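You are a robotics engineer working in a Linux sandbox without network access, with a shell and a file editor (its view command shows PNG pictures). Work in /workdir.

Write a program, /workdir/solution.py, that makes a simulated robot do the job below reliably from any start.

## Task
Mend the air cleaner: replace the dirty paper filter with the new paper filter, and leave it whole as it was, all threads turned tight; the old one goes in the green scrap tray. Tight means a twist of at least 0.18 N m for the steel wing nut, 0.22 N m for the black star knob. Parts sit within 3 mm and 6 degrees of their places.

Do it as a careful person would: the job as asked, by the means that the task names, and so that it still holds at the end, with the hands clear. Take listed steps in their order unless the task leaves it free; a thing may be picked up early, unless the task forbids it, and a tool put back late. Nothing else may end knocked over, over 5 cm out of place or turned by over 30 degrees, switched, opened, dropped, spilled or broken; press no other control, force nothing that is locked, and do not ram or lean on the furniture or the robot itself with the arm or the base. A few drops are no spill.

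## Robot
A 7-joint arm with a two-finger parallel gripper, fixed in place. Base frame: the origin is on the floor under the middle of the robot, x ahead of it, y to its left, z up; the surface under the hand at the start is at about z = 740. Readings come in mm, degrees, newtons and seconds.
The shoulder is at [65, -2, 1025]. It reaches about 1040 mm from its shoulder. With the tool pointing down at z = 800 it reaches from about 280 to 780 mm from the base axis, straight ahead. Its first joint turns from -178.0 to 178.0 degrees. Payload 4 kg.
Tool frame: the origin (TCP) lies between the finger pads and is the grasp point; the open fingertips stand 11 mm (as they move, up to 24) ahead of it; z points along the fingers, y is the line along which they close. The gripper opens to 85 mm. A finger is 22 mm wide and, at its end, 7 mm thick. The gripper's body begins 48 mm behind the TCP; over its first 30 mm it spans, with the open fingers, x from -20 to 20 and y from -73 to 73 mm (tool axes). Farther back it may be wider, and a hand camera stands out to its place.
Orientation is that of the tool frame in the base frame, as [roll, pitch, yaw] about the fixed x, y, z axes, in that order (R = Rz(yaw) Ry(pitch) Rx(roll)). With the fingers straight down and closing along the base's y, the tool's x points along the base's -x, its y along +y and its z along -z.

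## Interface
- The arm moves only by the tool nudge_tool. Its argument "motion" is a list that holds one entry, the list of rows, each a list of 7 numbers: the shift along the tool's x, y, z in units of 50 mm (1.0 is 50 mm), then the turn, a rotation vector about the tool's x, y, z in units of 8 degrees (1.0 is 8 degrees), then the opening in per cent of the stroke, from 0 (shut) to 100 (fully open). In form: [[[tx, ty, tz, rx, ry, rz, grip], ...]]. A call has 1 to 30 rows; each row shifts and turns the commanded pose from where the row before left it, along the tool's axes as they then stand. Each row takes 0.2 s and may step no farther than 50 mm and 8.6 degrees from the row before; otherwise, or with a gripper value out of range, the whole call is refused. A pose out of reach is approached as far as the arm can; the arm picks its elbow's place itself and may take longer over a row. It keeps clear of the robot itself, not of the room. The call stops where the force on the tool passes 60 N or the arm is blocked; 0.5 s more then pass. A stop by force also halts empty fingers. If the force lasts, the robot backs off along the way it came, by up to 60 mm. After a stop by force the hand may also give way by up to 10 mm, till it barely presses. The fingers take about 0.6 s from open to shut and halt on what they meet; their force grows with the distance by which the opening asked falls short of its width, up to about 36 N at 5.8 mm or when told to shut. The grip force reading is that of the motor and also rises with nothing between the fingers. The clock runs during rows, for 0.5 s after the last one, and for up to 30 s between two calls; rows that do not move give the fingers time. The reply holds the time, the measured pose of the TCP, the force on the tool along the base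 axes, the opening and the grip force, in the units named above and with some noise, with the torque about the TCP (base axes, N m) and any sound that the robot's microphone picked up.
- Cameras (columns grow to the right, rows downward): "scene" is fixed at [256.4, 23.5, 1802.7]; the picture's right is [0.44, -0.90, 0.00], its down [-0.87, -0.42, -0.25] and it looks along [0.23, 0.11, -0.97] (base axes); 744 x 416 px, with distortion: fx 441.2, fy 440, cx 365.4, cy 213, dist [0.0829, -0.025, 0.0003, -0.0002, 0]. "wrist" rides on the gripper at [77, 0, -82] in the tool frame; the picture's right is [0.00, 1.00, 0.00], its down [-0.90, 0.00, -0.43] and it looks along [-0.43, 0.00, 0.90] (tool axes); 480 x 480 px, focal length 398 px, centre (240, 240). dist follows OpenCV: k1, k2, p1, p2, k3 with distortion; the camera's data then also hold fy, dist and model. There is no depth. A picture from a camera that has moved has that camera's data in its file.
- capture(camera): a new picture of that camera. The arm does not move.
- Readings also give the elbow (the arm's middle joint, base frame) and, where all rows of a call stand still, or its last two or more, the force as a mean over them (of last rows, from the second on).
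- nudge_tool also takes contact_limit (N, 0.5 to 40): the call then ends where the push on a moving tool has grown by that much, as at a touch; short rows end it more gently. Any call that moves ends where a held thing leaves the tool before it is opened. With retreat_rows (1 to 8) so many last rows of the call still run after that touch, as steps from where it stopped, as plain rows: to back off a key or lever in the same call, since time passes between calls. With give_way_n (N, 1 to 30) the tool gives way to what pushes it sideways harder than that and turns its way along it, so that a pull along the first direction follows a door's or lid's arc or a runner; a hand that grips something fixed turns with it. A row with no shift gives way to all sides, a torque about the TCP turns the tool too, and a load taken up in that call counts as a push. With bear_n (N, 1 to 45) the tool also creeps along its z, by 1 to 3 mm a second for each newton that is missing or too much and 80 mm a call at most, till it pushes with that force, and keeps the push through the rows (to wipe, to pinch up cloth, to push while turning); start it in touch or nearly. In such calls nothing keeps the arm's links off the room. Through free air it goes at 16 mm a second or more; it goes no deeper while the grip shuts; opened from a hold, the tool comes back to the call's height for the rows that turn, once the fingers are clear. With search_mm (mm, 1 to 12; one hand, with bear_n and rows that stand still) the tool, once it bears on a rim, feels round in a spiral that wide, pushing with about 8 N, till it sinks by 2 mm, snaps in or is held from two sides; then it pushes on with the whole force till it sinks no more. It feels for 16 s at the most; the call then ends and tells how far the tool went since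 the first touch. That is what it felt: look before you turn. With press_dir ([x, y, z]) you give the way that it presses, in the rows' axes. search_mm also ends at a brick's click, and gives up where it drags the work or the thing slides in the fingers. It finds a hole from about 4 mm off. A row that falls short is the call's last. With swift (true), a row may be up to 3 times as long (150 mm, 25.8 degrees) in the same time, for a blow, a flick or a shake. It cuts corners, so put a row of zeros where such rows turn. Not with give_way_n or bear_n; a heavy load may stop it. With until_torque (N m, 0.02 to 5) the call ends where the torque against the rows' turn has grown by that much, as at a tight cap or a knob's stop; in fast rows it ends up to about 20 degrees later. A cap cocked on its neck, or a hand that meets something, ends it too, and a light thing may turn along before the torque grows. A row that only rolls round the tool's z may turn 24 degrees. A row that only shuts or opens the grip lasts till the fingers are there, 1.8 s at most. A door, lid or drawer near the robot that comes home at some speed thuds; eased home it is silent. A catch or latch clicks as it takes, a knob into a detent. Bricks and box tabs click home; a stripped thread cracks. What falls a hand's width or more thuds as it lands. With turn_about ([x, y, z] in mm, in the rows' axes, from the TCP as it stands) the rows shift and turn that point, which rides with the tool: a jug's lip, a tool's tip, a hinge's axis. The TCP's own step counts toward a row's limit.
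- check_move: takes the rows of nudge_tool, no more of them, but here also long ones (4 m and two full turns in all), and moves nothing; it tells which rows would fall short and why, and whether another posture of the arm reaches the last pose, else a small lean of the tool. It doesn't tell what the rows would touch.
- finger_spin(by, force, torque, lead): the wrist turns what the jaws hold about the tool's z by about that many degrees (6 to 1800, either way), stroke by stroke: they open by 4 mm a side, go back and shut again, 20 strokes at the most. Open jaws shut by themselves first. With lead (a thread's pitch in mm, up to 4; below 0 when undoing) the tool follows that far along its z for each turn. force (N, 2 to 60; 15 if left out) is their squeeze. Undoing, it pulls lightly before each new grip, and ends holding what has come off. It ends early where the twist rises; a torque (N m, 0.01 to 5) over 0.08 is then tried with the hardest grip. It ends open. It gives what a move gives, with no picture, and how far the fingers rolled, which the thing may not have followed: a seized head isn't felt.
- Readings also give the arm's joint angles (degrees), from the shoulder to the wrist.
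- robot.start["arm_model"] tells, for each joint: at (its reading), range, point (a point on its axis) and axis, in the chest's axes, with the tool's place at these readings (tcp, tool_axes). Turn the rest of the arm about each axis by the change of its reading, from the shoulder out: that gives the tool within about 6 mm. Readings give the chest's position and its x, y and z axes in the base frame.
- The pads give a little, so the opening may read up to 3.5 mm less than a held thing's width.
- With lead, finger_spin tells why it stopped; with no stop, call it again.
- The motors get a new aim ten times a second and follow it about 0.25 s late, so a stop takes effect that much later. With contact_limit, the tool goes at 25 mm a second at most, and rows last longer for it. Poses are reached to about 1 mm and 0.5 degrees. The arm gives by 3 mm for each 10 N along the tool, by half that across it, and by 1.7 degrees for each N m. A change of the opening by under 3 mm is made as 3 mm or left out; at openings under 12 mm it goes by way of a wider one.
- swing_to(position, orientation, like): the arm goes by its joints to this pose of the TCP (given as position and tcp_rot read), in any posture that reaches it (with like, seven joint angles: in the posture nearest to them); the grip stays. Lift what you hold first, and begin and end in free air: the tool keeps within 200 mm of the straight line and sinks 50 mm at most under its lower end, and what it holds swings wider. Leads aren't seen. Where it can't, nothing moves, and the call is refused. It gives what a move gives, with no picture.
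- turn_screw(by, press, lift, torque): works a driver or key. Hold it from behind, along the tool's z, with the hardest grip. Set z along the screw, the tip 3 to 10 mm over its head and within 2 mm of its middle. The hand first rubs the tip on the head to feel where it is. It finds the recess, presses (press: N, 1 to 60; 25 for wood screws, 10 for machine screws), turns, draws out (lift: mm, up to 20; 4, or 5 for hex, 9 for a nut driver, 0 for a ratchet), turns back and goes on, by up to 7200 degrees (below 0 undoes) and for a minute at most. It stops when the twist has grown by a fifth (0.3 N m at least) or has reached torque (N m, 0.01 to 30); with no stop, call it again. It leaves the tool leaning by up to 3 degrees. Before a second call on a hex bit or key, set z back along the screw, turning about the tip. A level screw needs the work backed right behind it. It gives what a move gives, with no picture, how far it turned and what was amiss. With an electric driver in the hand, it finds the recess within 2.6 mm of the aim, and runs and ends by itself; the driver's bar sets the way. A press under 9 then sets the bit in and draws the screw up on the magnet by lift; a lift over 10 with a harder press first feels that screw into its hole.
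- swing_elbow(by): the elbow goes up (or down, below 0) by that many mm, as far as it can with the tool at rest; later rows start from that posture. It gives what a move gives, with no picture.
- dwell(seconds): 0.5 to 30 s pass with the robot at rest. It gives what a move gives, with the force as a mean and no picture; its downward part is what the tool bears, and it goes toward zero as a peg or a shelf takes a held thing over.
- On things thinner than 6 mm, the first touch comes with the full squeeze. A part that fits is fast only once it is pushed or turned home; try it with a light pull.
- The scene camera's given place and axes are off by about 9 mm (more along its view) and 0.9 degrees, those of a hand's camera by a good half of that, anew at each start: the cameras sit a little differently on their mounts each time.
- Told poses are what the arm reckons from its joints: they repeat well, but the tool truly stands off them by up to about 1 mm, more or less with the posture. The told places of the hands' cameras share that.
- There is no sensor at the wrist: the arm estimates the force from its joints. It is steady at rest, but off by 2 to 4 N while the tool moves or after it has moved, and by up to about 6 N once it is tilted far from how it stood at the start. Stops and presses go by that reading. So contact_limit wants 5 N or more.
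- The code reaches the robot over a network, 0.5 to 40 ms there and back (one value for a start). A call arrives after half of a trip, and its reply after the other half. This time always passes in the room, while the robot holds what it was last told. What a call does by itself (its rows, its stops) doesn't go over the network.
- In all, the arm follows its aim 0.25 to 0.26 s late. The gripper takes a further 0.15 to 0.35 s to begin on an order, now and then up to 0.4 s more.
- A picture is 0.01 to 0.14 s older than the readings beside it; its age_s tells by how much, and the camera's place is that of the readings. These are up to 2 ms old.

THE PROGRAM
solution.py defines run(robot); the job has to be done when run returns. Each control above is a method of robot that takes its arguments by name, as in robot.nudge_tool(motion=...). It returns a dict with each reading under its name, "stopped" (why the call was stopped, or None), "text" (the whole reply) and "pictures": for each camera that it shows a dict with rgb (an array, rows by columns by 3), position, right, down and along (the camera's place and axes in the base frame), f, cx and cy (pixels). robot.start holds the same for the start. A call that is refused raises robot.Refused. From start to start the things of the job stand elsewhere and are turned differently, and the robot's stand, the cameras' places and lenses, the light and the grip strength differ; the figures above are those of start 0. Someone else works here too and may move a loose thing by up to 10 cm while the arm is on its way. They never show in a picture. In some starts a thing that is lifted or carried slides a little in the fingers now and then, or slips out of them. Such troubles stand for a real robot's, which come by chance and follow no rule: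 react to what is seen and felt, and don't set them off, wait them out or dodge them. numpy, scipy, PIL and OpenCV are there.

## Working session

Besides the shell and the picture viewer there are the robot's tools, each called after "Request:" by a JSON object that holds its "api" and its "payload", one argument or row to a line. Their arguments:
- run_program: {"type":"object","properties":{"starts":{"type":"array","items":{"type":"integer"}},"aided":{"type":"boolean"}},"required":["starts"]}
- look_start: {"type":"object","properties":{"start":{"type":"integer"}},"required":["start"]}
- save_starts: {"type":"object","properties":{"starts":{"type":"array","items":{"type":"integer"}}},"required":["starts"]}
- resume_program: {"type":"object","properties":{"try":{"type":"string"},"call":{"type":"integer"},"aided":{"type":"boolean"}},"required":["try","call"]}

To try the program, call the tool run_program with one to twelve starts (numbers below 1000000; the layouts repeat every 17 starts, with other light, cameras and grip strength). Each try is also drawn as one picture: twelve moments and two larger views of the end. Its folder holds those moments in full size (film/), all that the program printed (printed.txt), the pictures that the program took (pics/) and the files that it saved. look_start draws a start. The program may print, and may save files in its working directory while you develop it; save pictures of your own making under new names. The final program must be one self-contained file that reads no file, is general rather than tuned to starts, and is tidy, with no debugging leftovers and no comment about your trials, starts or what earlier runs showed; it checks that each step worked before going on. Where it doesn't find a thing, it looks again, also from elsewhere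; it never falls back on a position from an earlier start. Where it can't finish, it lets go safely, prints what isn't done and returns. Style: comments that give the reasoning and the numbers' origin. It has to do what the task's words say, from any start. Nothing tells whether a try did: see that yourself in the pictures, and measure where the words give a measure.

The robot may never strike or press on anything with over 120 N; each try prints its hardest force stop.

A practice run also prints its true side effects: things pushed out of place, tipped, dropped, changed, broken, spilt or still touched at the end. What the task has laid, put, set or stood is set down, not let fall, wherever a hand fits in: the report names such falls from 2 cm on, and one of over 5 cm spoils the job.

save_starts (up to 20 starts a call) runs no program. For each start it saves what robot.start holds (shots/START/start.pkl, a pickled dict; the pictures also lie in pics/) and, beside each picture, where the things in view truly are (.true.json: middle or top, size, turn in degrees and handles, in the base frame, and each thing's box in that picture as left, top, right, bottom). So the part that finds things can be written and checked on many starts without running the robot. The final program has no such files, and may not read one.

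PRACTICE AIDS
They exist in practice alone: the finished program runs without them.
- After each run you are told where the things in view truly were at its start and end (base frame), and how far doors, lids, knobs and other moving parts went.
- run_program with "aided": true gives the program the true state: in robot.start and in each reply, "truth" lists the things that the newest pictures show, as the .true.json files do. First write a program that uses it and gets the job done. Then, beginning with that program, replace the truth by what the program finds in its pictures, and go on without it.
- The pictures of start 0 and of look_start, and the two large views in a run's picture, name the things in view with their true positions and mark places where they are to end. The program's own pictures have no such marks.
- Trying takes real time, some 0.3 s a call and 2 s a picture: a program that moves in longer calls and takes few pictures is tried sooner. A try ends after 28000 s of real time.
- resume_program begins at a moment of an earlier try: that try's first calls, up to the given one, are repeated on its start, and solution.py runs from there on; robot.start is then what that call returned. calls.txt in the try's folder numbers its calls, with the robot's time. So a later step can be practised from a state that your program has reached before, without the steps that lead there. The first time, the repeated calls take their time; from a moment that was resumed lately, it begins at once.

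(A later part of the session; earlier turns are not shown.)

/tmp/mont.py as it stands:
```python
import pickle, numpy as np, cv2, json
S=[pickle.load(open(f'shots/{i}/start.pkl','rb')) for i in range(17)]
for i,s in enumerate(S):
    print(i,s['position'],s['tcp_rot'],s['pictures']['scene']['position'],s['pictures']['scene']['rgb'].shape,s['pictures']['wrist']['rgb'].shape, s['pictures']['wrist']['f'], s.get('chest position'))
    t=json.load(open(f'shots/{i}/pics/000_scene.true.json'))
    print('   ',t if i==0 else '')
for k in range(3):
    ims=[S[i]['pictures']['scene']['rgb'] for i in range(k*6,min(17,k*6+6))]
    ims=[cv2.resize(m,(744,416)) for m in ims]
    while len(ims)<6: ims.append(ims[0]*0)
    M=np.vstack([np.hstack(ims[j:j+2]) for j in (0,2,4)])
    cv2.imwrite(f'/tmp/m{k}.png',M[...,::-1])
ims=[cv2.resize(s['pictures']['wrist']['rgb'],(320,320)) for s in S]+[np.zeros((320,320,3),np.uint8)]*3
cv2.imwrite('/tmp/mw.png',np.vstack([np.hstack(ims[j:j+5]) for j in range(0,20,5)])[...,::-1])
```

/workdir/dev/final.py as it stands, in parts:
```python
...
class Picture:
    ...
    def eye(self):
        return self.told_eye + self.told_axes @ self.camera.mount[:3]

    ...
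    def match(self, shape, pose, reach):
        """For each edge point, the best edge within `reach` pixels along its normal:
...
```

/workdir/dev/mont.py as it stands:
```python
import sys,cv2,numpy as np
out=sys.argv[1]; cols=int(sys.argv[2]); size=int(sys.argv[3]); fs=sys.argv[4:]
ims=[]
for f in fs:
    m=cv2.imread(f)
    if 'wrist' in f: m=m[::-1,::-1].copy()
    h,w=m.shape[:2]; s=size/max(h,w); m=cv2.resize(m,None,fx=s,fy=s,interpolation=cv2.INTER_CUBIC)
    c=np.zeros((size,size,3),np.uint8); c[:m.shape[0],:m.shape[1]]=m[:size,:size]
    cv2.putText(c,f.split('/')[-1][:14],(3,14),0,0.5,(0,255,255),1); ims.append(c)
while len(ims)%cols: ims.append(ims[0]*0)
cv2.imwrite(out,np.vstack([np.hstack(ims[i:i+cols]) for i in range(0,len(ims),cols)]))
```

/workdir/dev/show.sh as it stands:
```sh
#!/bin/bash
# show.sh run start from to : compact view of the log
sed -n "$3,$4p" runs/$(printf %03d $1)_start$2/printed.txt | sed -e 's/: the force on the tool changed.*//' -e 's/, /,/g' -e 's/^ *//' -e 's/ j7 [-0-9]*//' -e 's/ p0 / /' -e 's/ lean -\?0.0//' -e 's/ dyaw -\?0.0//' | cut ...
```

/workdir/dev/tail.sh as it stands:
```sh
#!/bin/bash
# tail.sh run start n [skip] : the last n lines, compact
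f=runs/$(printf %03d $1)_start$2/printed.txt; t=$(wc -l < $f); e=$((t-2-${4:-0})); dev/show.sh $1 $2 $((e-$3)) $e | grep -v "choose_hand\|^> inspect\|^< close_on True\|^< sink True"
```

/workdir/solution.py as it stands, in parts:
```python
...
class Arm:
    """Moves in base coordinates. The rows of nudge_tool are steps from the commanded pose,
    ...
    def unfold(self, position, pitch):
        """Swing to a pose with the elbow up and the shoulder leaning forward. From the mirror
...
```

```bash
cd /workdir && echo S2; dev/tail.sh 16 2 16;  echo S6; n=$(grep -n "pick new" runs/016_start6/printed.txt | cut -d: -f1); dev/show.sh 16 6 $n $((n+26)); echo S10; n=$(grep -n "pick new" runs/016_start10/printed.txt | cut -d: -f1); dev/show.sh 16 10 $n $((n+70)) | grep -v "choose_hand\|^> inspect\|^< close_on True\|^< sink True"
```

```text
S2
#78 refine NEW [624.9,307.5,740.3] yaw -0.0 dtool [0.33,-0.47,-0.01] lean 0.4 S 0.91 T [624.0,307.0] z740.0 y-17.0 t0
. [624.4,307.2,983.3] y-180.0 e [0.1,0.2,0.8] 0.2 F [1.3,2.8,-0.7] Tz -0.14 w 42.8 35.9 n8 
. [700.6,209.8,983.0] y-161.8 e [0.1,-0.2,0.5] -0.3 F [0.6,0.8,1.7] Tz 0.07 w 42.8 35.6 n5 
#79 refine NEW [701.6,210.6,915.5] yaw 18.2 dtool [1.32,-0.37,-0.11] lean 0.7 S 0.81 T [700.0,210.0] z915.0 y1.0 t0
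> slide 48.5 t=588
. [700.8,209.7,983.3] y-161.8 e [0.3,-0.3,0.8] 0.2 F [1.3,1.2,0.8] Tz 0.07 w 42.8 36.0 n1 
. [701.0,210.0,858.1] y-161.8 e [0.5,-0.0,1.7] 0.1 F [-1.0,-1.6,5.9] Tz 0.08 w 42.8 35.6 n85 co=6.0 
< slide True
#80 refine NEW [701.3,210.7,790.8] yaw 18.2 dtool [0.59,-0.54,-0.33] lean 0.3 S 0.83 T [700.0,210.0] z790.0 y2.0 t0
. [701.0,209.8,858.1] y-161.8 e [0.5,-0.2,0.0] 0.1 F [0.2,-1.4,3.1] Tz 0.11 w 42.8 35.8 n1 
. [701.0,209.8,858.1] y-161.8 e [0.5,-0.2,0.0] 0.1 F [-0.1,-1.4,2.7] Tz 0.1 w 63.6 0.0 n1 
> look_at_stack new filter t=610
. [700.9,209.6,932.2] y-161.8 e [0.4,-0.4,-0.7] 0.2 F [0.8,0.2,1.4] Tz -0.09 w 63.6 0.0 n2 
#81 find NEW [701.0,210.4,792.4] yaw -0.0 dtool [0.56,-0.16,-2.05] S 0.84 T [700.0,210.0] z790.0 y2.0 t0
Not done: the new filter is not seated
S6
> pick new filter t=546
. [510.2,0.6,844.4] y-179.9 e [1.1,0.0,-0.6] 0.7 F [0.1,-1.2,1.0] Tz -0.32 w 64.4 0.1 n1 
> choose_hand new filter [689.9,399.2,807.0]  (0,-8,-16,-24,-32) -147.6 t=547
< choose_hand [-150.0,-16.0]
. [510.3,0.4,959.6] y-179.9 e [1.2,-0.2,-0.4] 0.7 F [0.7,-1.7,0.3] Tz -0.11 w 64.4 0.1 n5 
. [688.0,400.7,962.3] y-150.0 p-16 e [-1.9,1.5,2.3] 0.3 F [-0.6,-1.3,1.2] Tz -0.4 w 64.4 0.0 n11 
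> locate new filter  t=552
#75 find NEW [681.0,403.5,740.0] yaw -0.0 dtool [-5.26,-8.24,-1.47] S 0.71 T [682.0,404.0] z740.0 y-65.0 t0
. [678.2,404.9,842.2] y-150.0 p-16 e [-2.8,1.4,1.2] 0.7 F [0.8,-0.6,0.7] Tz 0.0 w 64.4 0.0 n3 
> locate new filter  t=554
#76 find NEW [681.0,403.5,740.0] yaw 0.0 dtool [0.0,0.0,0.0] S 0.00 T [694.0,453.0] z740.0 y-67.0 t0
#76 find NEW [695.4,451.7,740.0] yaw 0.0 dtool [35.53,-34.08,10.19] S 0.91 T [694.0,453.0] z740.0 y-67.0 t0
> choose_hand new filter [695.4,451.7,807.0]  (0,-8,-16,-24,-32) -144.6 t=554
< choose_hand [-150.0,-24.0]
. [678.0,404.7,960.8] y-150.0 p-16 e [-3.0,1.2,0.8] 0.8 F [0.0,-1.0,0.5] Tz -0.16 w 64.4 0.1 n5 
. [692.5,453.2,960.9] y-150.0 p-24 e [-2.9,1.5,0.9] 0.7 F [1.1,-0.2,1.0] Tz 0.0 w 64.4 0.0 n2 
> locate new filter  t=557
#77 find NEW [693.6,452.2,740.0] yaw 0.0 dtool [-1.23,-1.36,-0.54] S 0.75 T [694.0,453.0] z740.0 y-67.0 t0
. [691.1,453.2,841.4] y-150.0 p-24 e [-2.5,1.0,0.4] 0.7 F [1.3,-0.5,0.6] Tz -0.09 w 64.4 0.0 n3 
> locate new filter  t=558
#78 find NEW [694.5,451.4,740.0] yaw 0.0 dtool [0.38,1.12,0.17] S 0.90 T [694.0,453.0] z740.0 y-67.0 t0
. [691.8,453.4,828.3] y-150.0 p-24 e [-2.7,2.0,0.3] 0.7 F [0.8,-0.9,1.3] Tz -0.09 w 64.4 0.1 n1 
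> sink [694.5,451.4,807.0] t=560
. [691.7,453.5,807.6] y-150.0 p-24 e [-2.8,2.1,0.6] 0.7 F [0.1,-1.2,0.7] Tz -0.02 w 64.4 0.1 n7 co=6.0 
< sink True
#79 find NEW [694.8,451.5,740.0] yaw 0.0 dtool [0.29,0.1,0.13] S 0.94 T [694.0,453.0] z740.0 y-67.0 t0
> choose_hand new filter [694.5,451.4,807.0]  (0,-8,-16,-24,-32) -144.6 t=562
S10
> pick new filter t=562
. [724.4,42.8,846.2] y-176.4 e [1.1,0.5,1.5] 0.3 F [0.1,0.8,-0.3] Tz 0.15 w 64.4 0.2 n1 
. [724.5,42.6,960.6] y-176.4 e [1.2,0.3,0.9] 0.4 F [-0.4,-0.9,0.4] Tz -0.03 w 64.4 0.2 n5 
. [796.1,219.6,960.9] y-135.0 p-24 e [-0.1,1.0,1.2] 0.4 F [0.6,0.9,2.9] Tz 0.18 w 64.4 0.2 n6 
> locate new filter  t=566
#75 find NEW [792.2,211.7,739.7] yaw -0.0 dtool [-7.04,2.0,-3.1] S 0.69 T [793.0,211.0] z740.0 y3.0 t0
. [791.9,212.9,841.9] y-135.0 p-24 e [-0.3,1.2,1.2] 0.4 F [0.3,0.3,-0.4] Tz 0.23 w 64.4 0.1 n3 
> locate new filter  t=567
#76 find NEW [792.6,211.7,739.7] yaw 0.0 dtool [0.25,0.24,0.11] S 0.92 T [793.0,211.0] z740.0 y3.0 t0
. [793.1,213.3,830.0] y-135.0 p-24 e [0.5,1.6,2.3] 0.4 F [-0.6,-0.1,1.9] Tz 0.09 w 64.4 0.0 n1 
> sink [792.6,211.7,806.7] t=568
. [792.7,212.7,808.0] y-135.0 p-24 e [0.1,1.0,1.3] 0.4 F [0.2,0.0,2.4] Tz 0.36 w 64.4 0.1 n7 co=6.0 
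#77 find NEW [792.6,211.7,739.7] yaw 0.0 dtool [0.04,-0.03,0.02] S 0.95 T [793.0,211.0] z740.0 y3.0 t0
> close_on new filter  t=570
. [792.6,212.7,808.3] y-135.0 p-24 e [-0.0,1.0,1.6] 0.4 F [0.0,-0.1,2.5] Tz 0.35 w 42.8 30.9 n1 
#78 refine NEW [792.4,212.2,739.3] yaw 0.0 dtool [-0.03,0.09,0.44] lean 0.3 S 0.88 T [792.0,211.0] z740.0 y3.0 t1
. [792.4,213.4,977.8] y-135.0 p-24 e [-0.2,1.7,1.1] 0.4 F [-0.3,0.4,0.3] Tz -0.03 w 42.8 30.7 n7 
. [649.6,210.8,978.5] y-160.4 p-24 e [-0.8,0.2,1.8] 0.2 F [-0.7,-0.3,1.5] Tz 0.06 w 42.8 30.8 n6 
#79 refine NEW [649.3,210.2,912.0] yaw -25.4 dtool [0.8,0.55,-1.92] S 0.71 T [649.0,210.0] z910.0 y-23.0 t1
> slide 48.5 t=576
. [650.0,210.7,978.0] y-160.4 p-24 e [-0.4,0.1,1.3] 0.3 F [-0.7,-0.3,1.5] Tz 0.08 w 42.8 30.5 n1 
. [651.6,210.8,858.3] y-160.4 p-24 e [1.2,0.2,1.5] 0.2 F [-3.2,-1.4,3.6] Tz 0.09 w 42.8 30.9 n80 co=6.0 
< slide True
#80 refine NEW [650.7,210.4,792.0] yaw -25.4 dtool [0.53,0.21,-2.27] lean -0.4 S 0.77 T [651.0,210.0] z790.0 y-23.0 t1
. [651.6,210.8,858.3] y-160.4 p-24 e [1.2,0.2,0.0] 0.2 F [-2.9,-1.4,3.7] Tz 0.13 w 42.8 30.8 n1 
. [651.5,210.8,858.2] y-160.4 p-24 e [1.1,0.2,-0.1] 0.3 F [-0.6,0.2,1.4] Tz 0.1 w 63.6 0.0 n1 
> look_at_stack new filter t=596
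. [651.3,210.8,931.8] y-160.4 e [1.5,0.4,-0.5] 0.2 F [1.3,-0.1,0.1] Tz 0.19 w 63.6 0.0 n3 
#81 find NEW [650.0,209.9,790.6] yaw -0.0 dtool [0.01,0.49,-0.86] S 0.91 T [651.0,210.0] z790.0 y-23.0 t0
> put_on foam sleeve t=598
> pick foam sleeve t=598
. [651.3,210.9,931.7] y-160.4 e [1.5,0.5,-0.6] 0.2 F [1.0,0.3,-0.1] Tz 0.2 w 75.6 0.0 n1 
. [651.2,211.3,960.0] y-160.4 e [1.4,0.9,0.3] 0.2 F [-0.1,0.9,0.5] Tz 0.1 w 75.6 0.1 n2 
. [410.7,267.1,959.8] y-147.0 e [0.6,-1.1,0.1] 0.3 F [0.1,0.4,0.8] Tz 0.25 w 75.6 0.1 n7 
> locate foam sleeve  t=602
#82 find FOAM [409.7,268.8,739.7] yaw 18.0 dtool [0.03,-0.64,-0.0] S 0.74 T [411.0,268.0] z740.0 y-71.0 t0
. [411.1,268.0,835.3] y-147.0 e [1.4,-0.8,-0.4] 0.3 F [0.1,1.1,-0.3] Tz 0.14 w 75.6 0.1 n4 
> locate foam sleeve  t=604
#83 find FOAM [410.0,268.2,739.7] yaw 18.0 dtool [-0.14,0.61,0.0] S 0.86 T [411.0,268.0] z740.0 y-71.0 t0
. [411.3,267.9,822.3] y-147.0 e [1.3,-0.3,-0.4] 0.3 F [0.7,0.4,-0.4] Tz 0.2 w 75.6 0.1 n1 
> sink [410.0,268.2,802.2] t=604
. [411.4,267.6,802.0] y-147.0 e [1.4,-0.6,-0.2] 0.3 F [0.3,-0.8,-1.0] Tz 0.25 w 75.6 0.0 n7 co=6.0 
#84 find FOAM [410.3,268.3,739.7] yaw 18.0 dtool [0.34,0.1,0.0] S 0.90 T [411.0,268.0] z740.0 y-71.0 t0
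> close_on foam sleeve  t=606
. [411.3,267.5,802.1] y-147.0 e [1.3,-0.7,-0.1] 0.3 F [0.3,-0.7,-1.0] Tz 0.25 w 54.0 1.9 n1 
#85 refine FOAM [407.8,265.4,736.7] yaw 18.0 dtool [-3.68,-0.19,3.02] lean -1.4 S 0.80 T [411.0,267.0] z740.0 y-72.0 t0
. [411.0,267.8,976.2] y-147.0 e [1.0,-0.4,-0.5] 0.3 F [-1.5,-0.9,-0.6] Tz 0.15 w 53.2 2.2 n7 
. [651.5,211.3,976.8] y-160.4 e [1.3,0.8,0.1] 0.3 F [-0.2,-0.8,0.2] Tz -0.05 w 53.2 1.4 n10 
#86 refine FOAM [652.4,210.9,914.0] yaw 4.6 dtool [0.88,0.34,0.37] lean 0.3 S 0.32 T [652.0,211.0] z909.0 y-85.0 t0
Not done: lost

END 613.8
```

```bash
cd /workdir && cat > dev/pic.sh <<'E'
#!/bin/bash
# pic.sh run start n : file name of logged picture #n
ls runs/$(printf %03d $1)_start$2/pics/*wrist.png | sort -V | sed -n "$(($3+2))p"
E
chmod +x dev/pic.sh; python dev/mont.py pics/a.png 4 480 $(dev/pic.sh 16 10 84) $(dev/pic.sh 16 10 85) $(dev/pic.sh 16 10 86) $(dev/pic.sh 16 0 30) $(dev/pic.sh 16 1 49) $(dev/pic.sh 16 1 51) $(dev/pic.sh 16 5 48) $(dev/pic.sh 16 5 49); grep -rhoi "stopped in row[^\n]*" runs/01[0-3]*/printed.txt | sed 's/[0-9]\+/N/g' | sort | uniq -c | head; grep -rh "row's line" runs/0[01]*/printed.txt | head -2 | cut -c1-500
```

```text
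      8 stopped in row N: the force o
      4 stopped in row N: the held thi
STOP stopped in row 24: the force on the tool changed by as much as was asked; the commanded pose now lies on the row's line, as far along as the tool got
touch t 18.8 [450.4, 339.7, 750.9] [180.0, 0.2, 180.0] F [-1.0, 1.5, 1.6] T [-0.2, -0.15, -0.21] w 85.3 0.0 j7 143.2 stopped in row 24: the force on the tool changed by as much as was asked; the commanded pose now lies on the row's line, as far along as the tool got
```

View /workdir/pics/a.png

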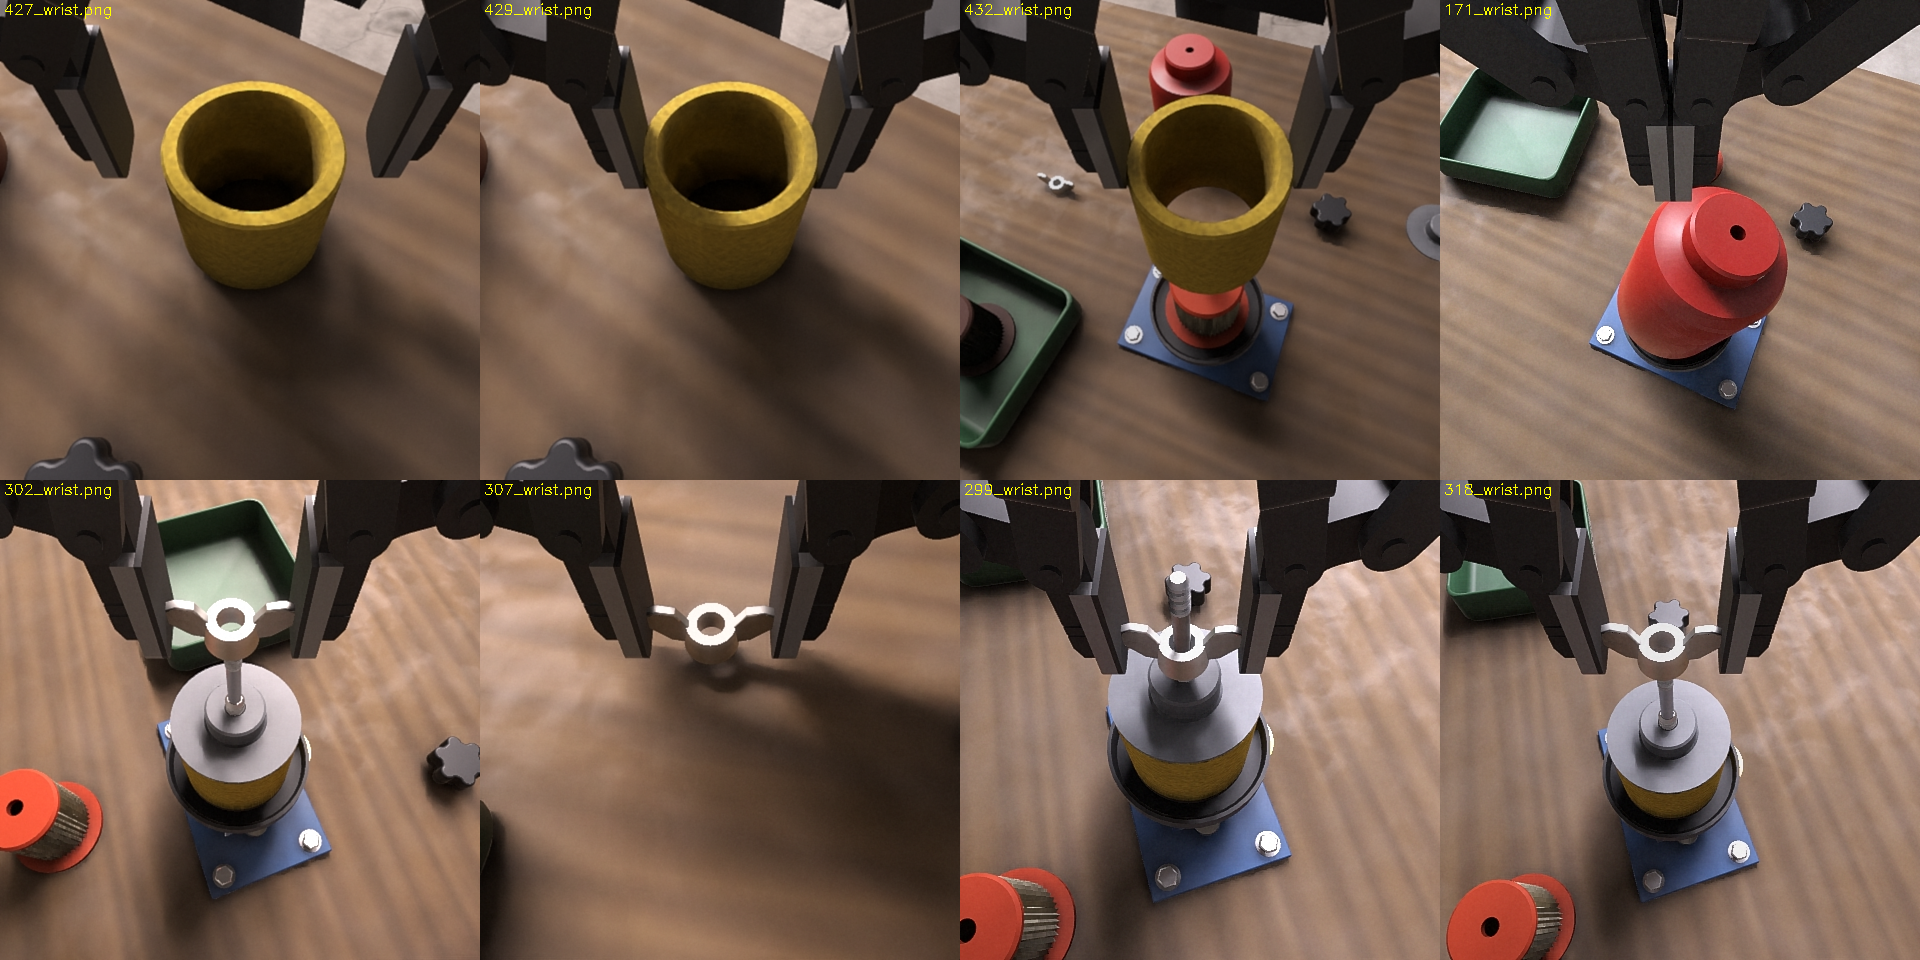

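```bash
cd /workdir && cat > dev/drift.py <<'E'
import re,sys,numpy as np
for s in (0,1,2,5,6,10):
    rows=[]
    for l in open(f'runs/016_start{s}/printed.txt'):
        m=re.match(r'\s*\. \[(.*?)\] y(\S+) p(\S+) e \[(.*?)\] (\S+) F.* w (\S+) (\S+) j7 \S+ n(\d+) (.*)',l)
        if m and 'STOP' not in l and int(m[8])>3 and float(m[7])<1: rows.append([*eval(m[1]),*eval(m[4]),float(m[5])])
    r=np.array(rows); p=r[:,:3]-[500,100,1100]; e=r[:,3:6]
    A=np.vstack([np.c_[np.eye(3),np.array([[0,q[2],-q[1]],[-q[2],0,q[0]],[q[1],-q[0],0]])*np.pi/180] for q in p])
    x=np.linalg.lstsq(A,e.ravel(),rcond=None)[0]; res=(e.ravel()-A@x).reshape(-1,3)
    print(s,len(r),'shift',np.round(x[:3],2),'rot',np.round(x[3:],2),'mean yaw err %.2f sd %.2f'%(r[:,6].mean(),r[:,6].std()),'res sd',np.round(res.std(0),2),'raw rms',np.round(np.sqrt((e**2).mean(0)),2))
E
python dev/drift.py
```

```text
0 24 shift [ 0.07  0.39 -0.28] rot [0.05 0.07 0.02] mean yaw err -0.05 sd 0.18 res sd [0.35 0.29 0.5 ] raw rms [0.38 0.62 0.55]
1 40 shift [ 0.08  0.38 -0.23] rot [0.04 0.11 0.01] mean yaw err -0.08 sd 0.18 res sd [0.32 0.47 0.71] raw rms [0.38 0.71 0.87]
2 54 shift [ 0.71 -0.01  0.29] rot [-0.04  0.13 -0.01] mean yaw err -0.15 sd 0.22 res sd [0.38 0.43 0.76] raw rms [0.47 0.44 0.83]
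5 41 shift [-0.06  0.07 -0.19] rot [ 0.11  0.01 -0.01] mean yaw err -0.12 sd 0.22 res sd [0.25 0.37 0.65] raw rms [0.27 0.57 0.7 ]
6 63 shift [ 0.2  -0.89 -0.64] rot [ 0.23 -0.08  0.44] mean yaw err 0.20 sd 0.36 res sd [0.63 0.5  0.92] raw rms [1.3  0.94 1.1 ]
10 57 shift [ 0.15 -0.11 -0.03] rot [-0.05 -0.05  0.19] mean yaw err 0.06 sd 0.27 res sd [0.53 0.41 0.61] raw rms [0.55 0.55 0.62]
```

```bash
cd /workdir && grep -n "^ *\. \|^>" runs/016_start6/printed.txt | awk '/STOP/ || /:>/ || / n([4-9]|[1-9][0-9]) /' | sed -e 's/, /,/g' -e 's/  */ /g' -e 's/ F .* w / w /' -e 's/: the force.*//' | awk 'NR<12 || NR>55' | cut -c1-130 | head -90
```

```text
1:> survey t=0
4: . [572.4,121.5,1140.2] y-166.6 p-25 e [0.2,-0.1,0.2] 0.1 w 85.1 0.1 j7 2 n4 
5: . [549.5,-200.2,1140.2] y-202.2 p-25 e [-0.2,-0.1,0.2] 0.1 w 85.1 0.1 j7 6 n9 
6: . [419.8,406.3,1139.9] y-131.6 p-25 e [-1.0,-0.1,-0.1] 0.1 w 85.1 0.0 j7 -4 n16 
19:> calibrate t=17
20: . [604.2,203.2,972.1] y-24.6 p0 e [0.1,0.6,0.1] 0.2 w 85.1 0.1 j7 121 n14 
21: . [604.1,202.3,971.8] y-114.6 p0 e [0.0,-0.3,-0.2] -0.1 w 85.1 0.0 j7 40 n12 
22: . [604.1,203.4,972.4] y-204.6 p0 e [0.0,0.8,0.4] -0.0 w 85.1 0.1 j7 -42 n12 
23: . [604.0,202.8,972.2] y-294.6 p0 e [-0.1,0.2,0.2] -0.1 w 85.1 0.2 j7 -123 n12 
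34: . [599.8,208.7,938.1] y-294.6 p0 e [-0.0,-0.2,0.0] 0.2 w 0.0 22.0 j7 -123 n28 co=6.0 STOP in row 18
35: . [599.6,208.7,938.1] y-294.6 p0 e [-0.2,-0.2,0.0] 0.1 w 0.0 22.0 j7 -123 n16 co=6.0 STOP in row 6
262: . [600.0,209.3,885.8] y-177.1 p0 e [0.0,0.4,0.6] -0.1 w 15.1 29.9 j7 -20 n18 
265: . [600.2,209.4,884.5] y-267.1 p0 e [0.2,0.5,-0.7] -0.2 w 48.1 0.1 j7 -99 n7 
267: . [599.5,209.0,885.7] y-295.5 p0 e [-0.5,0.1,-0.6] -0.1 w 48.1 0.1 j7 -124 n4 
271: . [600.4,209.8,886.5] y-115.5 p0 e [0.4,0.9,0.2] 0.1 w 36.7 30.3 j7 34 n14 
279: . [599.4,208.7,886.1] y-295.5 p0 e [-0.6,-0.2,-0.8] -0.3 w 47.5 0.0 j7 -124 n14 
284: . [600.3,209.6,886.7] y-115.5 p0 e [0.3,0.7,-0.2] 0.1 w 36.7 29.4 j7 33 n14 
292: . [599.6,209.3,886.7] y-292.6 p0 e [-0.4,0.4,-0.8] -0.3 w 47.5 0.1 j7 -121 n14 
297: . [599.9,209.2,887.8] y-112.6 p0 e [-0.1,0.3,0.3] 0.2 w 36.7 29.9 j7 37 n14 
305: . [599.5,209.5,887.1] y-292.3 p0 e [-0.5,0.6,-1.1] -0.4 w 47.5 0.1 j7 -121 n14 
310: . [600.0,209.0,888.2] y-112.3 p0 e [0.0,0.1,0.0] 0.1 w 36.7 29.8 j7 37 n14 
318: . [599.5,209.8,888.0] y-292.0 p0 e [-0.5,0.9,-0.8] -0.4 w 47.5 0.1 j7 -121 n14 
323: . [600.2,209.2,888.8] y-112.0 p0 e [0.2,0.3,0.0] 0.2 w 36.7 29.8 j7 37 n14 
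331: . [599.2,209.0,887.8] y-291.8 p0 e [-0.8,0.1,-1.6] -0.1 w 47.5 0.1 j7 -120 n14 
336: . [600.1,209.1,889.5] y-111.8 p0 e [0.1,0.2,0.1] 0.2 w 36.7 29.9 j7 37 n14 
344: . [599.3,209.8,888.3] y-292.1 p0 e [-0.7,0.9,-1.7] -0.0 w 47.5 0.0 j7 -121 n14 
349: . [600.3,209.2,889.3] y-112.1 p0 e [0.3,0.3,-0.7] 0.3 w 36.7 30.3 j7 37 n14 
357: . [600.1,209.4,889.3] y-292.0 p0 e [0.1,0.5,-1.4] 0.2 w 47.5 0.2 j7 -120 n14 
362: . [600.0,209.0,890.1] y-112.0 p0 e [0.0,0.1,-0.6] 0.3 w 36.7 29.2 j7 37 n14 
370: . [599.2,209.9,889.7] y-291.8 p0 e [-0.8,1.0,-1.6] 0.1 w 47.5 0.0 j7 -120 n14 
375: . [600.0,209.1,891.0] y-111.8 p0 e [0.0,0.2,-0.3] 0.2 w 36.7 29.9 j7 37 n14 
383: . [599.3,209.3,890.1] y-291.9 p0 e [-0.7,0.4,-1.8] 0.1 w 47.5 0.0 j7 -120 n14 
388: . [599.8,209.1,890.7] y-111.9 p0 e [-0.2,0.2,-1.2] 0.1 w 36.7 29.5 j7 37 n14 
396: . [600.0,209.9,890.8] y-294.6 p0 e [0.0,1.0,-1.7] 0.3 w 47.5 0.1 j7 -123 n15 
401: . [599.9,208.7,891.4] y-114.6 p0 e [-0.1,-0.2,-1.1] 0.5 w 36.7 30.1 j7 35 n14 
409: . [599.4,210.7,890.9] y-294.9 p0 e [-0.6,1.8,-2.3] 0.5 w 47.5 0.1 j7 -122 n14 
415: . [599.6,209.2,892.1] y-111.4 p0 e [-0.4,0.3,-1.3] 0.5 w 36.7 29.3 j7 37 n14 
424: . [599.6,209.5,931.7] y-111.4 p0 e [-0.3,0.7,-1.4] 0.4 w 36.7 30.0 j7 38 n25 co=6.0 
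428:> park t=417
433: . [459.6,158.2,958.6] y-128.2 p0 e [-0.3,-1.7,-1.4] 0.3 w 36.7 29.8 j7 23 n6 
436: . [459.5,159.2,775.2] y-128.2 p0 e [-0.4,-0.7,-1.3] 0.4 w 36.7 29.3 j7 16 n8 
439: . [460.0,159.3,765.5] y-128.2 p0 e [0.1,-0.6,0.0] 0.4 w 36.7 29.7 j7 16 n14 co=6.0 STOP in row 13
445:> take_off retainer t=428
448: . [459.8,158.7,960.7] y-128.2 p0 e [-0.1,-1.2,0.7] 0.4 w 47.5 0.1 j7 23 n7 
449: . [599.7,209.6,959.9] y-158.8 p0 e [-0.3,0.7,-0.1] 0.5 w 47.5 0.1 j7 -4 n4 
454: . [599.7,209.6,874.0] y-158.8 p0 e [-0.3,0.7,-0.0] 0.4 w 47.5 0.0 j7 -4 n6 co=6.0 
464: . [599.8,209.3,937.9] y-158.8 p0 e [0.1,0.5,1.2] 0.4 w 24.5 30.4 j7 -4 n42 co=6.0 
468:> park t=448
473: . [359.3,208.1,960.1] y-145.0 p0 e [-0.5,-1.8,0.1] 0.6 w 24.5 29.5 j7 -4 n10 
476: . [359.3,208.2,780.8] y-145.0 p0 e [-0.5,-1.7,0.7] 0.6 w 24.5 29.4 j7 -12 n8 
479: . [359.8,208.7,767.8] y-145.0 p0 e [0.0,-1.2,1.7] 0.5 w 24.5 29.5 j7 -13 n14 co=6.0 
485:> take_off foam sleeve t=459
488: . [359.7,208.1,960.6] y-145.0 p0 e [-0.1,-1.8,0.6] 0.5 w 75.6 0.1 j7 -4 n7 
489: . [600.1,210.0,960.9] y-158.8 p0 e [0.1,1.1,0.9] 0.6 w 75.6 0.1 j7 -3 n7 
494: . [599.2,210.3,857.4] y-158.8 p0 e [-0.8,1.4,0.9] 0.6 w 75.6 0.1 j7 -5 n7 co=6.0 
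504: . [599.5,210.0,972.7] y-158.8 p0 e [-0.7,1.0,0.8] 0.6 w 57.2 11.3 j7 -4 n77 co=6.0 
508:> park t=488
513: . [359.1,327.8,978.6] y-132.3 p0 e [-1.1,-2.4,0.7] 0.8 w 57.2 11.3 j7 -7 n11 
516: . [359.1,329.2,817.4] y-132.3 p0 e [-1.1,-1.0,2.1] 0.7 w 57.2 11.5 j7 -12 n7 
519: . [359.1,328.9,803.9] y-132.3 p0 e [-1.1,-1.3,1.1] 0.7 w 57.2 11.5 j7 -13 n13 co=6.0 
525:. [358.8,329.2,960.2] y-132.3 p0 e [-1.4,-1.0,0.2] 0.7 w 75.6 0.0 j7 -7 n5 
526:. [515.9,-5.3,959.8] y-180.7 p0 e [1.6,0.1,-0.2] 0.8 w 75.6 0.0 j7 1 n10 
527:> locate scrap tray t=506
529:> take_off dirty filter t=506
532: . [599.2,209.1,961.1] y-158.8 p0 e [-0.8,0.2,1.1] 0.6 w 63.5 0.1 j7 -2 n6 
537: . [599.8,209.9,856.8] y-158.8 p0 e [-0.2,1.0,-0.2] 0.6 w 63.5 0.0 j7 -3 n7 co=6.0 
547: . [599.5,209.9,975.8] y-158.8 p0 e [-0.5,1.0,0.3] 0.6 w 43.6 30.3 j7 -2 n79 co=6.0 
551:> scrap t=534
554: . [510.3,0.1,981.4] y-179.9 p0 e [1.2,-0.5,-0.1] 0.6 w 43.6 29.5 j7 0 n10 
557: . [510.6,0.8,822.0] y-179.9 p0 e [1.5,0.2,-0.9] 0.7 w 43.6 29.3 j7 -1 n7 
560: . [511.2,0.5,810.7] y-179.9 p0 e [2.1,-0.1,1.8] 0.6 w 43.6 29.3 j7 -1 n14 co=6.0 
566:> put_on new filter t=546
571: . [510.3,0.4,959.6] y-179.9 p0 e [1.2,-0.2,-0.4] 0.7 w 64.4 0.1 j7 -0 n5 
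572: . [688.0,400.7,962.3] y-150.0 p-16 e [-1.9,1.5,2.3] 0.3 w 64.4 0.0 j7 -5 n11 
581: . [678.0,404.7,960.8] y-150.0 p-16 e [-3.0,1.2,0.8] 0.8 w 64.4 0.1 j7 -6 n5 
590: . [691.7,453.5,807.6] y-150.0 p-24 e [-2.8,2.1,0.6] 0.7 w 64.4 0.1 j7 -12 n7 co=6.0 
595: . [691.5,453.4,960.8] y-150.0 p-24 e [-3.0,2.0,0.8] 0.7 w 64.4 0.1 j7 -9 n7 
604: . [691.9,453.4,808.2] y-150.0 p-24 e [-2.6,1.8,1.2] 0.7 w 64.4 0.0 j7 -12 n7 co=6.0 
609: . [691.3,453.4,961.8] y-150.0 p-24 e [-3.2,1.8,1.8] 0.7 w 64.4 0.0 j7 -9 n7 
618: . [692.1,453.3,809.4] y-150.0 p-24 e [-2.6,1.6,2.4] 0.7 w 64.4 0.0 j7 -12 n7 co=6.0 
623: . [691.6,453.5,962.9] y-150.0 p-24 e [-3.1,1.8,2.9] 0.7 w 64.4 0.2 j7 -9 n7 
632: . [691.2,453.3,808.8] y-150.0 p-24 e [-3.3,1.7,1.8] 0.7 w 64.4 0.0 j7 -12 n7 co=6.0 
637: . [691.4,453.2,962.3] y-150.0 p-24 e [-3.1,1.6,2.3] 0.7 w 64.4 0.1 j7 -9 n7 
646: . [691.6,453.2,809.8] y-150.0 p-24 e [-2.9,1.7,2.8] 0.7 w 64.4 0.1 j7 -12 n7 co=6.0 
```

```bash
cd /workdir && cat > dev/x_round.py <<'E'

def run(robot):
    arm = Arm(robot); arm.unfold(np.array([500., 100, 1100]), 0.0)
    def P(tag, r): print(tag, r['position'], r['tcp_rot'], r['stopped'])
    P('unfold', arm.reading)
    def N(rows): return robot.nudge_tool(motion=[[list(x) + [100] for x in rows]])
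    for v in (0.0124, 0.0149, 0.01249, 0.0044, 0.0004):
        for k in range(4): r = N([[0, 0, v, 0, 0, 0]] * 30)
        P('down %g exp %.2f' % (v, 6000 * v), r)
        r = N([[0, 0, -0.5, 0, 0, 0]] * int(round(240 * v)) + [[0] * 6]); P('  back %.1f' % (25 * round(240 * v)), r)
    for v in (0.0449, 0.1044):
        for k in range(3): r = N([[0, 0, 0, 0, 0, v]] * 30)
        P('roll %g exp %.2f' % (v, 720 * v), r)
        r = N([[0, 0, 0, 0, 0, -0.5]] * int(round(180 * v))); P('  back %.1f' % (4 * round(180 * v)), r)
    for k in range(12):
        N([[0, 0, -0.0125, 0, 0, 0]]); N([[0, 0, -0.025, 0, 0, 0]] * 2); r = N([[0, 0, 0.05, 0, 0, 0]]); P('cycle %.2f' % (0.625 * (k + 1)), r)
    for k in range(6):
        N([[0, 0, 0, 0, 0, 1.6]] * 10); r = N([[0, 0, 0, 0, 0, -1.6]] * 10); P('rolls', r)
    print(r['text'])
    print(robot.check_move(motion=[[[0, 0, 0.5, 0, 0, 0, 100]]]))
    print(robot.check_move(motion=[[[-12, 0, 0, 0, 0, 0, 100]]]))
E
cat dev/src/[a-c]_*.py dev/x_round.py > solution.py
```

```text
(no output)
```

Request:
{"api": "run_program", "payload": {
  "starts": [6],
  "aided": true
}}

```text
start 6: the program ran to its end; ended at 250 s after 84 calls; force stops 0; side effects: none; picture: runs/017_start6/film.png
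truly, at the start (base frame, mm): new paper filter middle [682.0, 404.0, 768.0], turned -65.0 degrees; red filter cover middle [600.0, 210.0, 842.0], turned -90.0 degrees; black star knob middle [600.0, 210.0, 904.0], turned -90.0 degrees; scrap top [509.0, 1.0, 744.0], turned -78.0 degrees
truly, at the end (base frame, mm): new paper filter middle [682.0, 404.0, 768.0], turned -65.0 degrees; red filter cover middle [600.0, 210.0, 842.0], turned -90.0 degrees; black star knob middle [600.0, 210.0, 904.0], turned -90.0 degrees; scrap top [509.0, 1.0, 744.0], turned -78.0 degrees; green scrap tray middle [509.0, 1.0, 757.0], turned -78.0 degrees
lls [500.2, 100.3, 1129.3] [-180.0, 0.1, 12.9] None
rolls [499.7, 99.9, 1129.2] [179.8, 0.0, 13.0] None
rolls [499.9, 99.5, 1129.1] [-179.8, 0.0, 12.8] None
rolls [500.0, 99.6, 1129.2] [-180.0, 0.1, 13.2] None
rolls [499.6, 100.1, 1129.2] [-180.0, 0.0, 13.0] None
clock: 249.8
position: [499.6, 100.1, 1129.2]
tcp_rot: [-180.0, 0.0, 13.0]
contact_force: [0.4, -1.0, 0.0]
wrist_torque: [-0.09, 0.06, -0.14]
gripper_width: 85.1
gripper_force: 0.1
joint angles: [2.5, 20.0, -15.9, 67.6, 5.3, 93.2, -4.2]
elbow: [202.1, 1.0, 1420.9]
joints allow a turn about the tool's z of: [180.0, -220.0]
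chest position: [0.2, -0.0, 1024.7]
chest axes: [[1.0, 0.0, 0.0], [0.0, 1.0, 0.0], [0.0, 0.0, 1.0]]
{'stopped': None, 'text': 'every row is in reach', 'every row is in reach': '', 'truth': [{'name': 'new paper filter', 'centre': [682.0, 404.0, 768.0], 'size': [58.0, 58.0, 56.0], 'yaw': -65.0, 'tilt': 0, 'foot_top_z': [740.0, 796.0]}, {'name': 'red filter cover', 'centre': [600.0, 210.0, 842.0], 'size': [72.0, 72.0, 104.0], 'yaw': -90.0, 'tilt': 0, 'foot_top_z': [790.0, 894.0]}, {'name': 'black star knob', 'centre': [600.0, 210.0, 904.0], 'size': [34.0, 29.0, 20.0], 'yaw': -90.0, 'tilt': 0, 'foot_top_z': [894.0, 914.0]}, {'name': 'scrap', 'top': [509.0, 1.0, 744.0], 'size': [124.0, 114.0], 'yaw': -78.0}, {'name': 'green scrap tray', 'centre': [509.0, 1.0, 757.0], 'size': [130.0, 120.0, 35.0], 'yaw': -78.0, 'tilt': 0, 'foot_top_z': [740.0, 775.0]}], 'pictures': {}}
{'stopped': None, 'text': "would fall short: row 1 (row 1: the arm would meet the robot's body; short by 97.0 mm and 0.0 degrees; another posture of the arm reaches the last pose)", 'would fall short': "row 1 (row 1: the arm would meet the robot's body; short by 97.0 mm and 0.0 degrees; another posture of the arm reaches the last pose)", 'truth': [{'name': 'new paper filter', 'centre': [682.0, 404.0, 768.0], 'size': [58.0, 58.0, 56.0], 'yaw': -65.0, 'tilt': 0, 'foot_top_z': [740.0, 796.0]}, {'name': 'red filter cover', 'centre': [600.0, 210.0, 842.0], 'size': [72.0, 72.0, 104.0], 'yaw': -90.0, 'tilt': 0, 'foot_top_z': [790.0, 894.0]}, {'name': 'black star knob', 'centre': [600.0, 210.0, 904.0], 'size': [34.0, 29.0, 20.0], 'yaw': -90.0, 'tilt': 0, 'foot_top_z': [894.0, 914.0]}, {'name': 'scrap', 'top': [509.0, 1.0, 744.0], 'size': [124.0, 114.0], 'yaw': -78.0}, {'name': 'green scrap tray', 'centre': [509.0, 1.0,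 757.0], 'size': [130.0, 120.0, 35.0], 'yaw': -78.0, 'tilt': 0, 'foot_top_z': [740.0, 775.0]}], 'pictures': {}}
```

```bash
cd /workdir && cat runs/017_start6/printed.txt | cut -c1-600
```

```text
unfold [500.8, 99.3, 1100.3] [179.9, 0.0, 12.9] None
down 0.0124 exp 74.40 [500.0, 99.6, 1028.3] [179.8, 0.0, 12.9] None
  back 75.0 [500.2, 99.7, 1103.4] [179.8, 0.0, 12.9] None
down 0.0149 exp 89.40 [500.2, 100.3, 1019.3] [179.8, 0.0, 12.9] None
  back 100.0 [499.4, 100.0, 1119.2] [179.8, 0.0, 12.9] None
down 0.01249 exp 74.94 [499.9, 100.5, 1046.4] [179.8, 0.1, 12.9] None
  back 75.0 [499.9, 99.8, 1122.5] [179.8, 0.0, 12.9] None
down 0.0044 exp 26.40 [499.7, 99.9, 1098.0] [179.8, 0.0, 12.9] None
  back 25.0 [499.7, 100.1, 1123.3] [179.8, 0.0, 12.9] None
down 0.0004 exp 2.40 [499.7, 100.1, 1123.0] [179.8, 0.0, 12.9] None
  back 0.0 [499.7, 100.1, 1123.0] [179.8, 0.0, 12.9] None
roll 0.0449 exp 32.33 [499.8, 99.7, 1122.7] [180.0, 0.0, -19.7] None
  back 32.0 [499.9, 99.9, 1122.9] [179.9, 0.0, 12.5] None
roll 0.1044 exp 75.17 [499.9, 100.0, 1123.1] [-179.9, 0.1, -63.1] None
  back 76.0 [499.9, 99.6, 1123.2] [179.9, 0.2, 12.9] None
cycle 0.62 [499.8, 99.6, 1123.8] [179.9, 0.2, 12.8] None
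cycle 1.25 [499.9, 99.5, 1124.0] [179.9, 0.2, 12.8] None
cycle 1.88 [499.5, 99.7, 1124.8] [179.9, 0.2, 12.8] None
cycle 2.50 [500.2, 99.8, 1124.9] [179.9, 0.1, 12.8] None
cycle 3.12 [500.3, 99.7, 1125.9] [179.9, 0.2, 12.8] None
cycle 3.75 [500.1, 99.7, 1126.3] [179.9, 0.2, 12.8] None
cycle 4.38 [500.3, 99.9, 1127.0] [179.9, 0.2, 12.8] None
cycle 5.00 [499.9, 99.6, 1127.4] [179.9, 0.2, 12.8] None
cycle 5.62 [500.1, 99.6, 1127.6] [179.9, 0.2, 12.8] None
cycle 6.25 [500.1, 99.6, 1128.6] [179.9, 0.2, 12.8] None
cycle 6.88 [499.9, 99.5, 1128.5] [179.9, 0.2, 12.8] None
cycle 7.50 [500.1, 99.5, 1128.9] [179.9, 0.2, 12.8] None
rolls [500.1, 100.3, 1129.2] [179.9, 0.1, 13.2] None
rolls [500.2, 100.3, 1129.3] [-180.0, 0.1, 12.9] None
rolls [499.7, 99.9, 1129.2] [179.8, 0.0, 13.0] None
rolls [499.9, 99.5, 1129.1] [-179.8, 0.0, 12.8] None
rolls [500.0, 99.6, 1129.2] [-180.0, 0.1, 13.2] None
rolls [499.6, 100.1, 1129.2] [-180.0, 0.0, 13.0] None
clock: 249.8
position: [499.6, 100.1, 1129.2]
tcp_rot: [-180.0, 0.0, 13.0]
contact_force: [0.4, -1.0, 0.0]
wrist_torque: [-0.09, 0.06, -0.14]
gripper_width: 85.1
gripper_force: 0.1
joint angles: [2.5, 20.0, -15.9, 67.6, 5.3, 93.2, -4.2]
elbow: [202.1, 1.0, 1420.9]
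joints allow a turn about the tool's z of: [180.0, -220.0]
chest position: [0.2, -0.0, 1024.7]
chest axes: [[1.0, 0.0, 0.0], [0.0, 1.0, 0.0], [0.0, 0.0, 1.0]]
{'stopped': None, 'text': 'every row is in reach', 'every row is in reach': '', 'truth': [{'name': 'new paper filter', 'centre': [682.0, 404.0, 768.0], 'size': [58.0, 58.0, 56.0], 'yaw': -65.0, 'tilt': 0, 'foot_top_z': [740.0, 796.0]}, {'name': 'red filter cover', 'centre': [600.0, 210.0, 842.0], 'size': [72.0, 72.0, 104.0], 'yaw': -90.0, 'tilt': 0, 'foot_top_z': [790.0, 894.0]}, {'name': 'black star knob', 'centre': [600.0, 210.0, 904.0], 'size': [34.0, 29.0, 20.0], 'yaw': -90.0, 'tilt': 0, 'foot_top_z': [894.0, 914.0]}, {'name': 'scrap', 'top': [509.0, 1.0, 744.0], 'size': [124.0, 114.0], 'y
{'stopped': None, 'text': "would fall short: row 1 (row 1: the arm would meet the robot's body; short by 97.0 mm and 0.0 degrees; another posture of the arm reaches the last pose)", 'would fall short': "row 1 (row 1: the arm would meet the robot's body; short by 97.0 mm and 0.0 degrees; another posture of the arm reaches the last pose)", 'truth': [{'name': 'new paper filter', 'centre': [682.0, 404.0, 768.0], 'size': [58.0, 58.0, 56.0], 'yaw': -65.0, 'tilt': 0, 'foot_top_z': [740.0, 796.0]}, {'name': 'red filter cover', 'centre': [600.0, 210.0, 842.0], 'size': [72.0, 72.0, 104.0], 'yaw': -90.0,
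```

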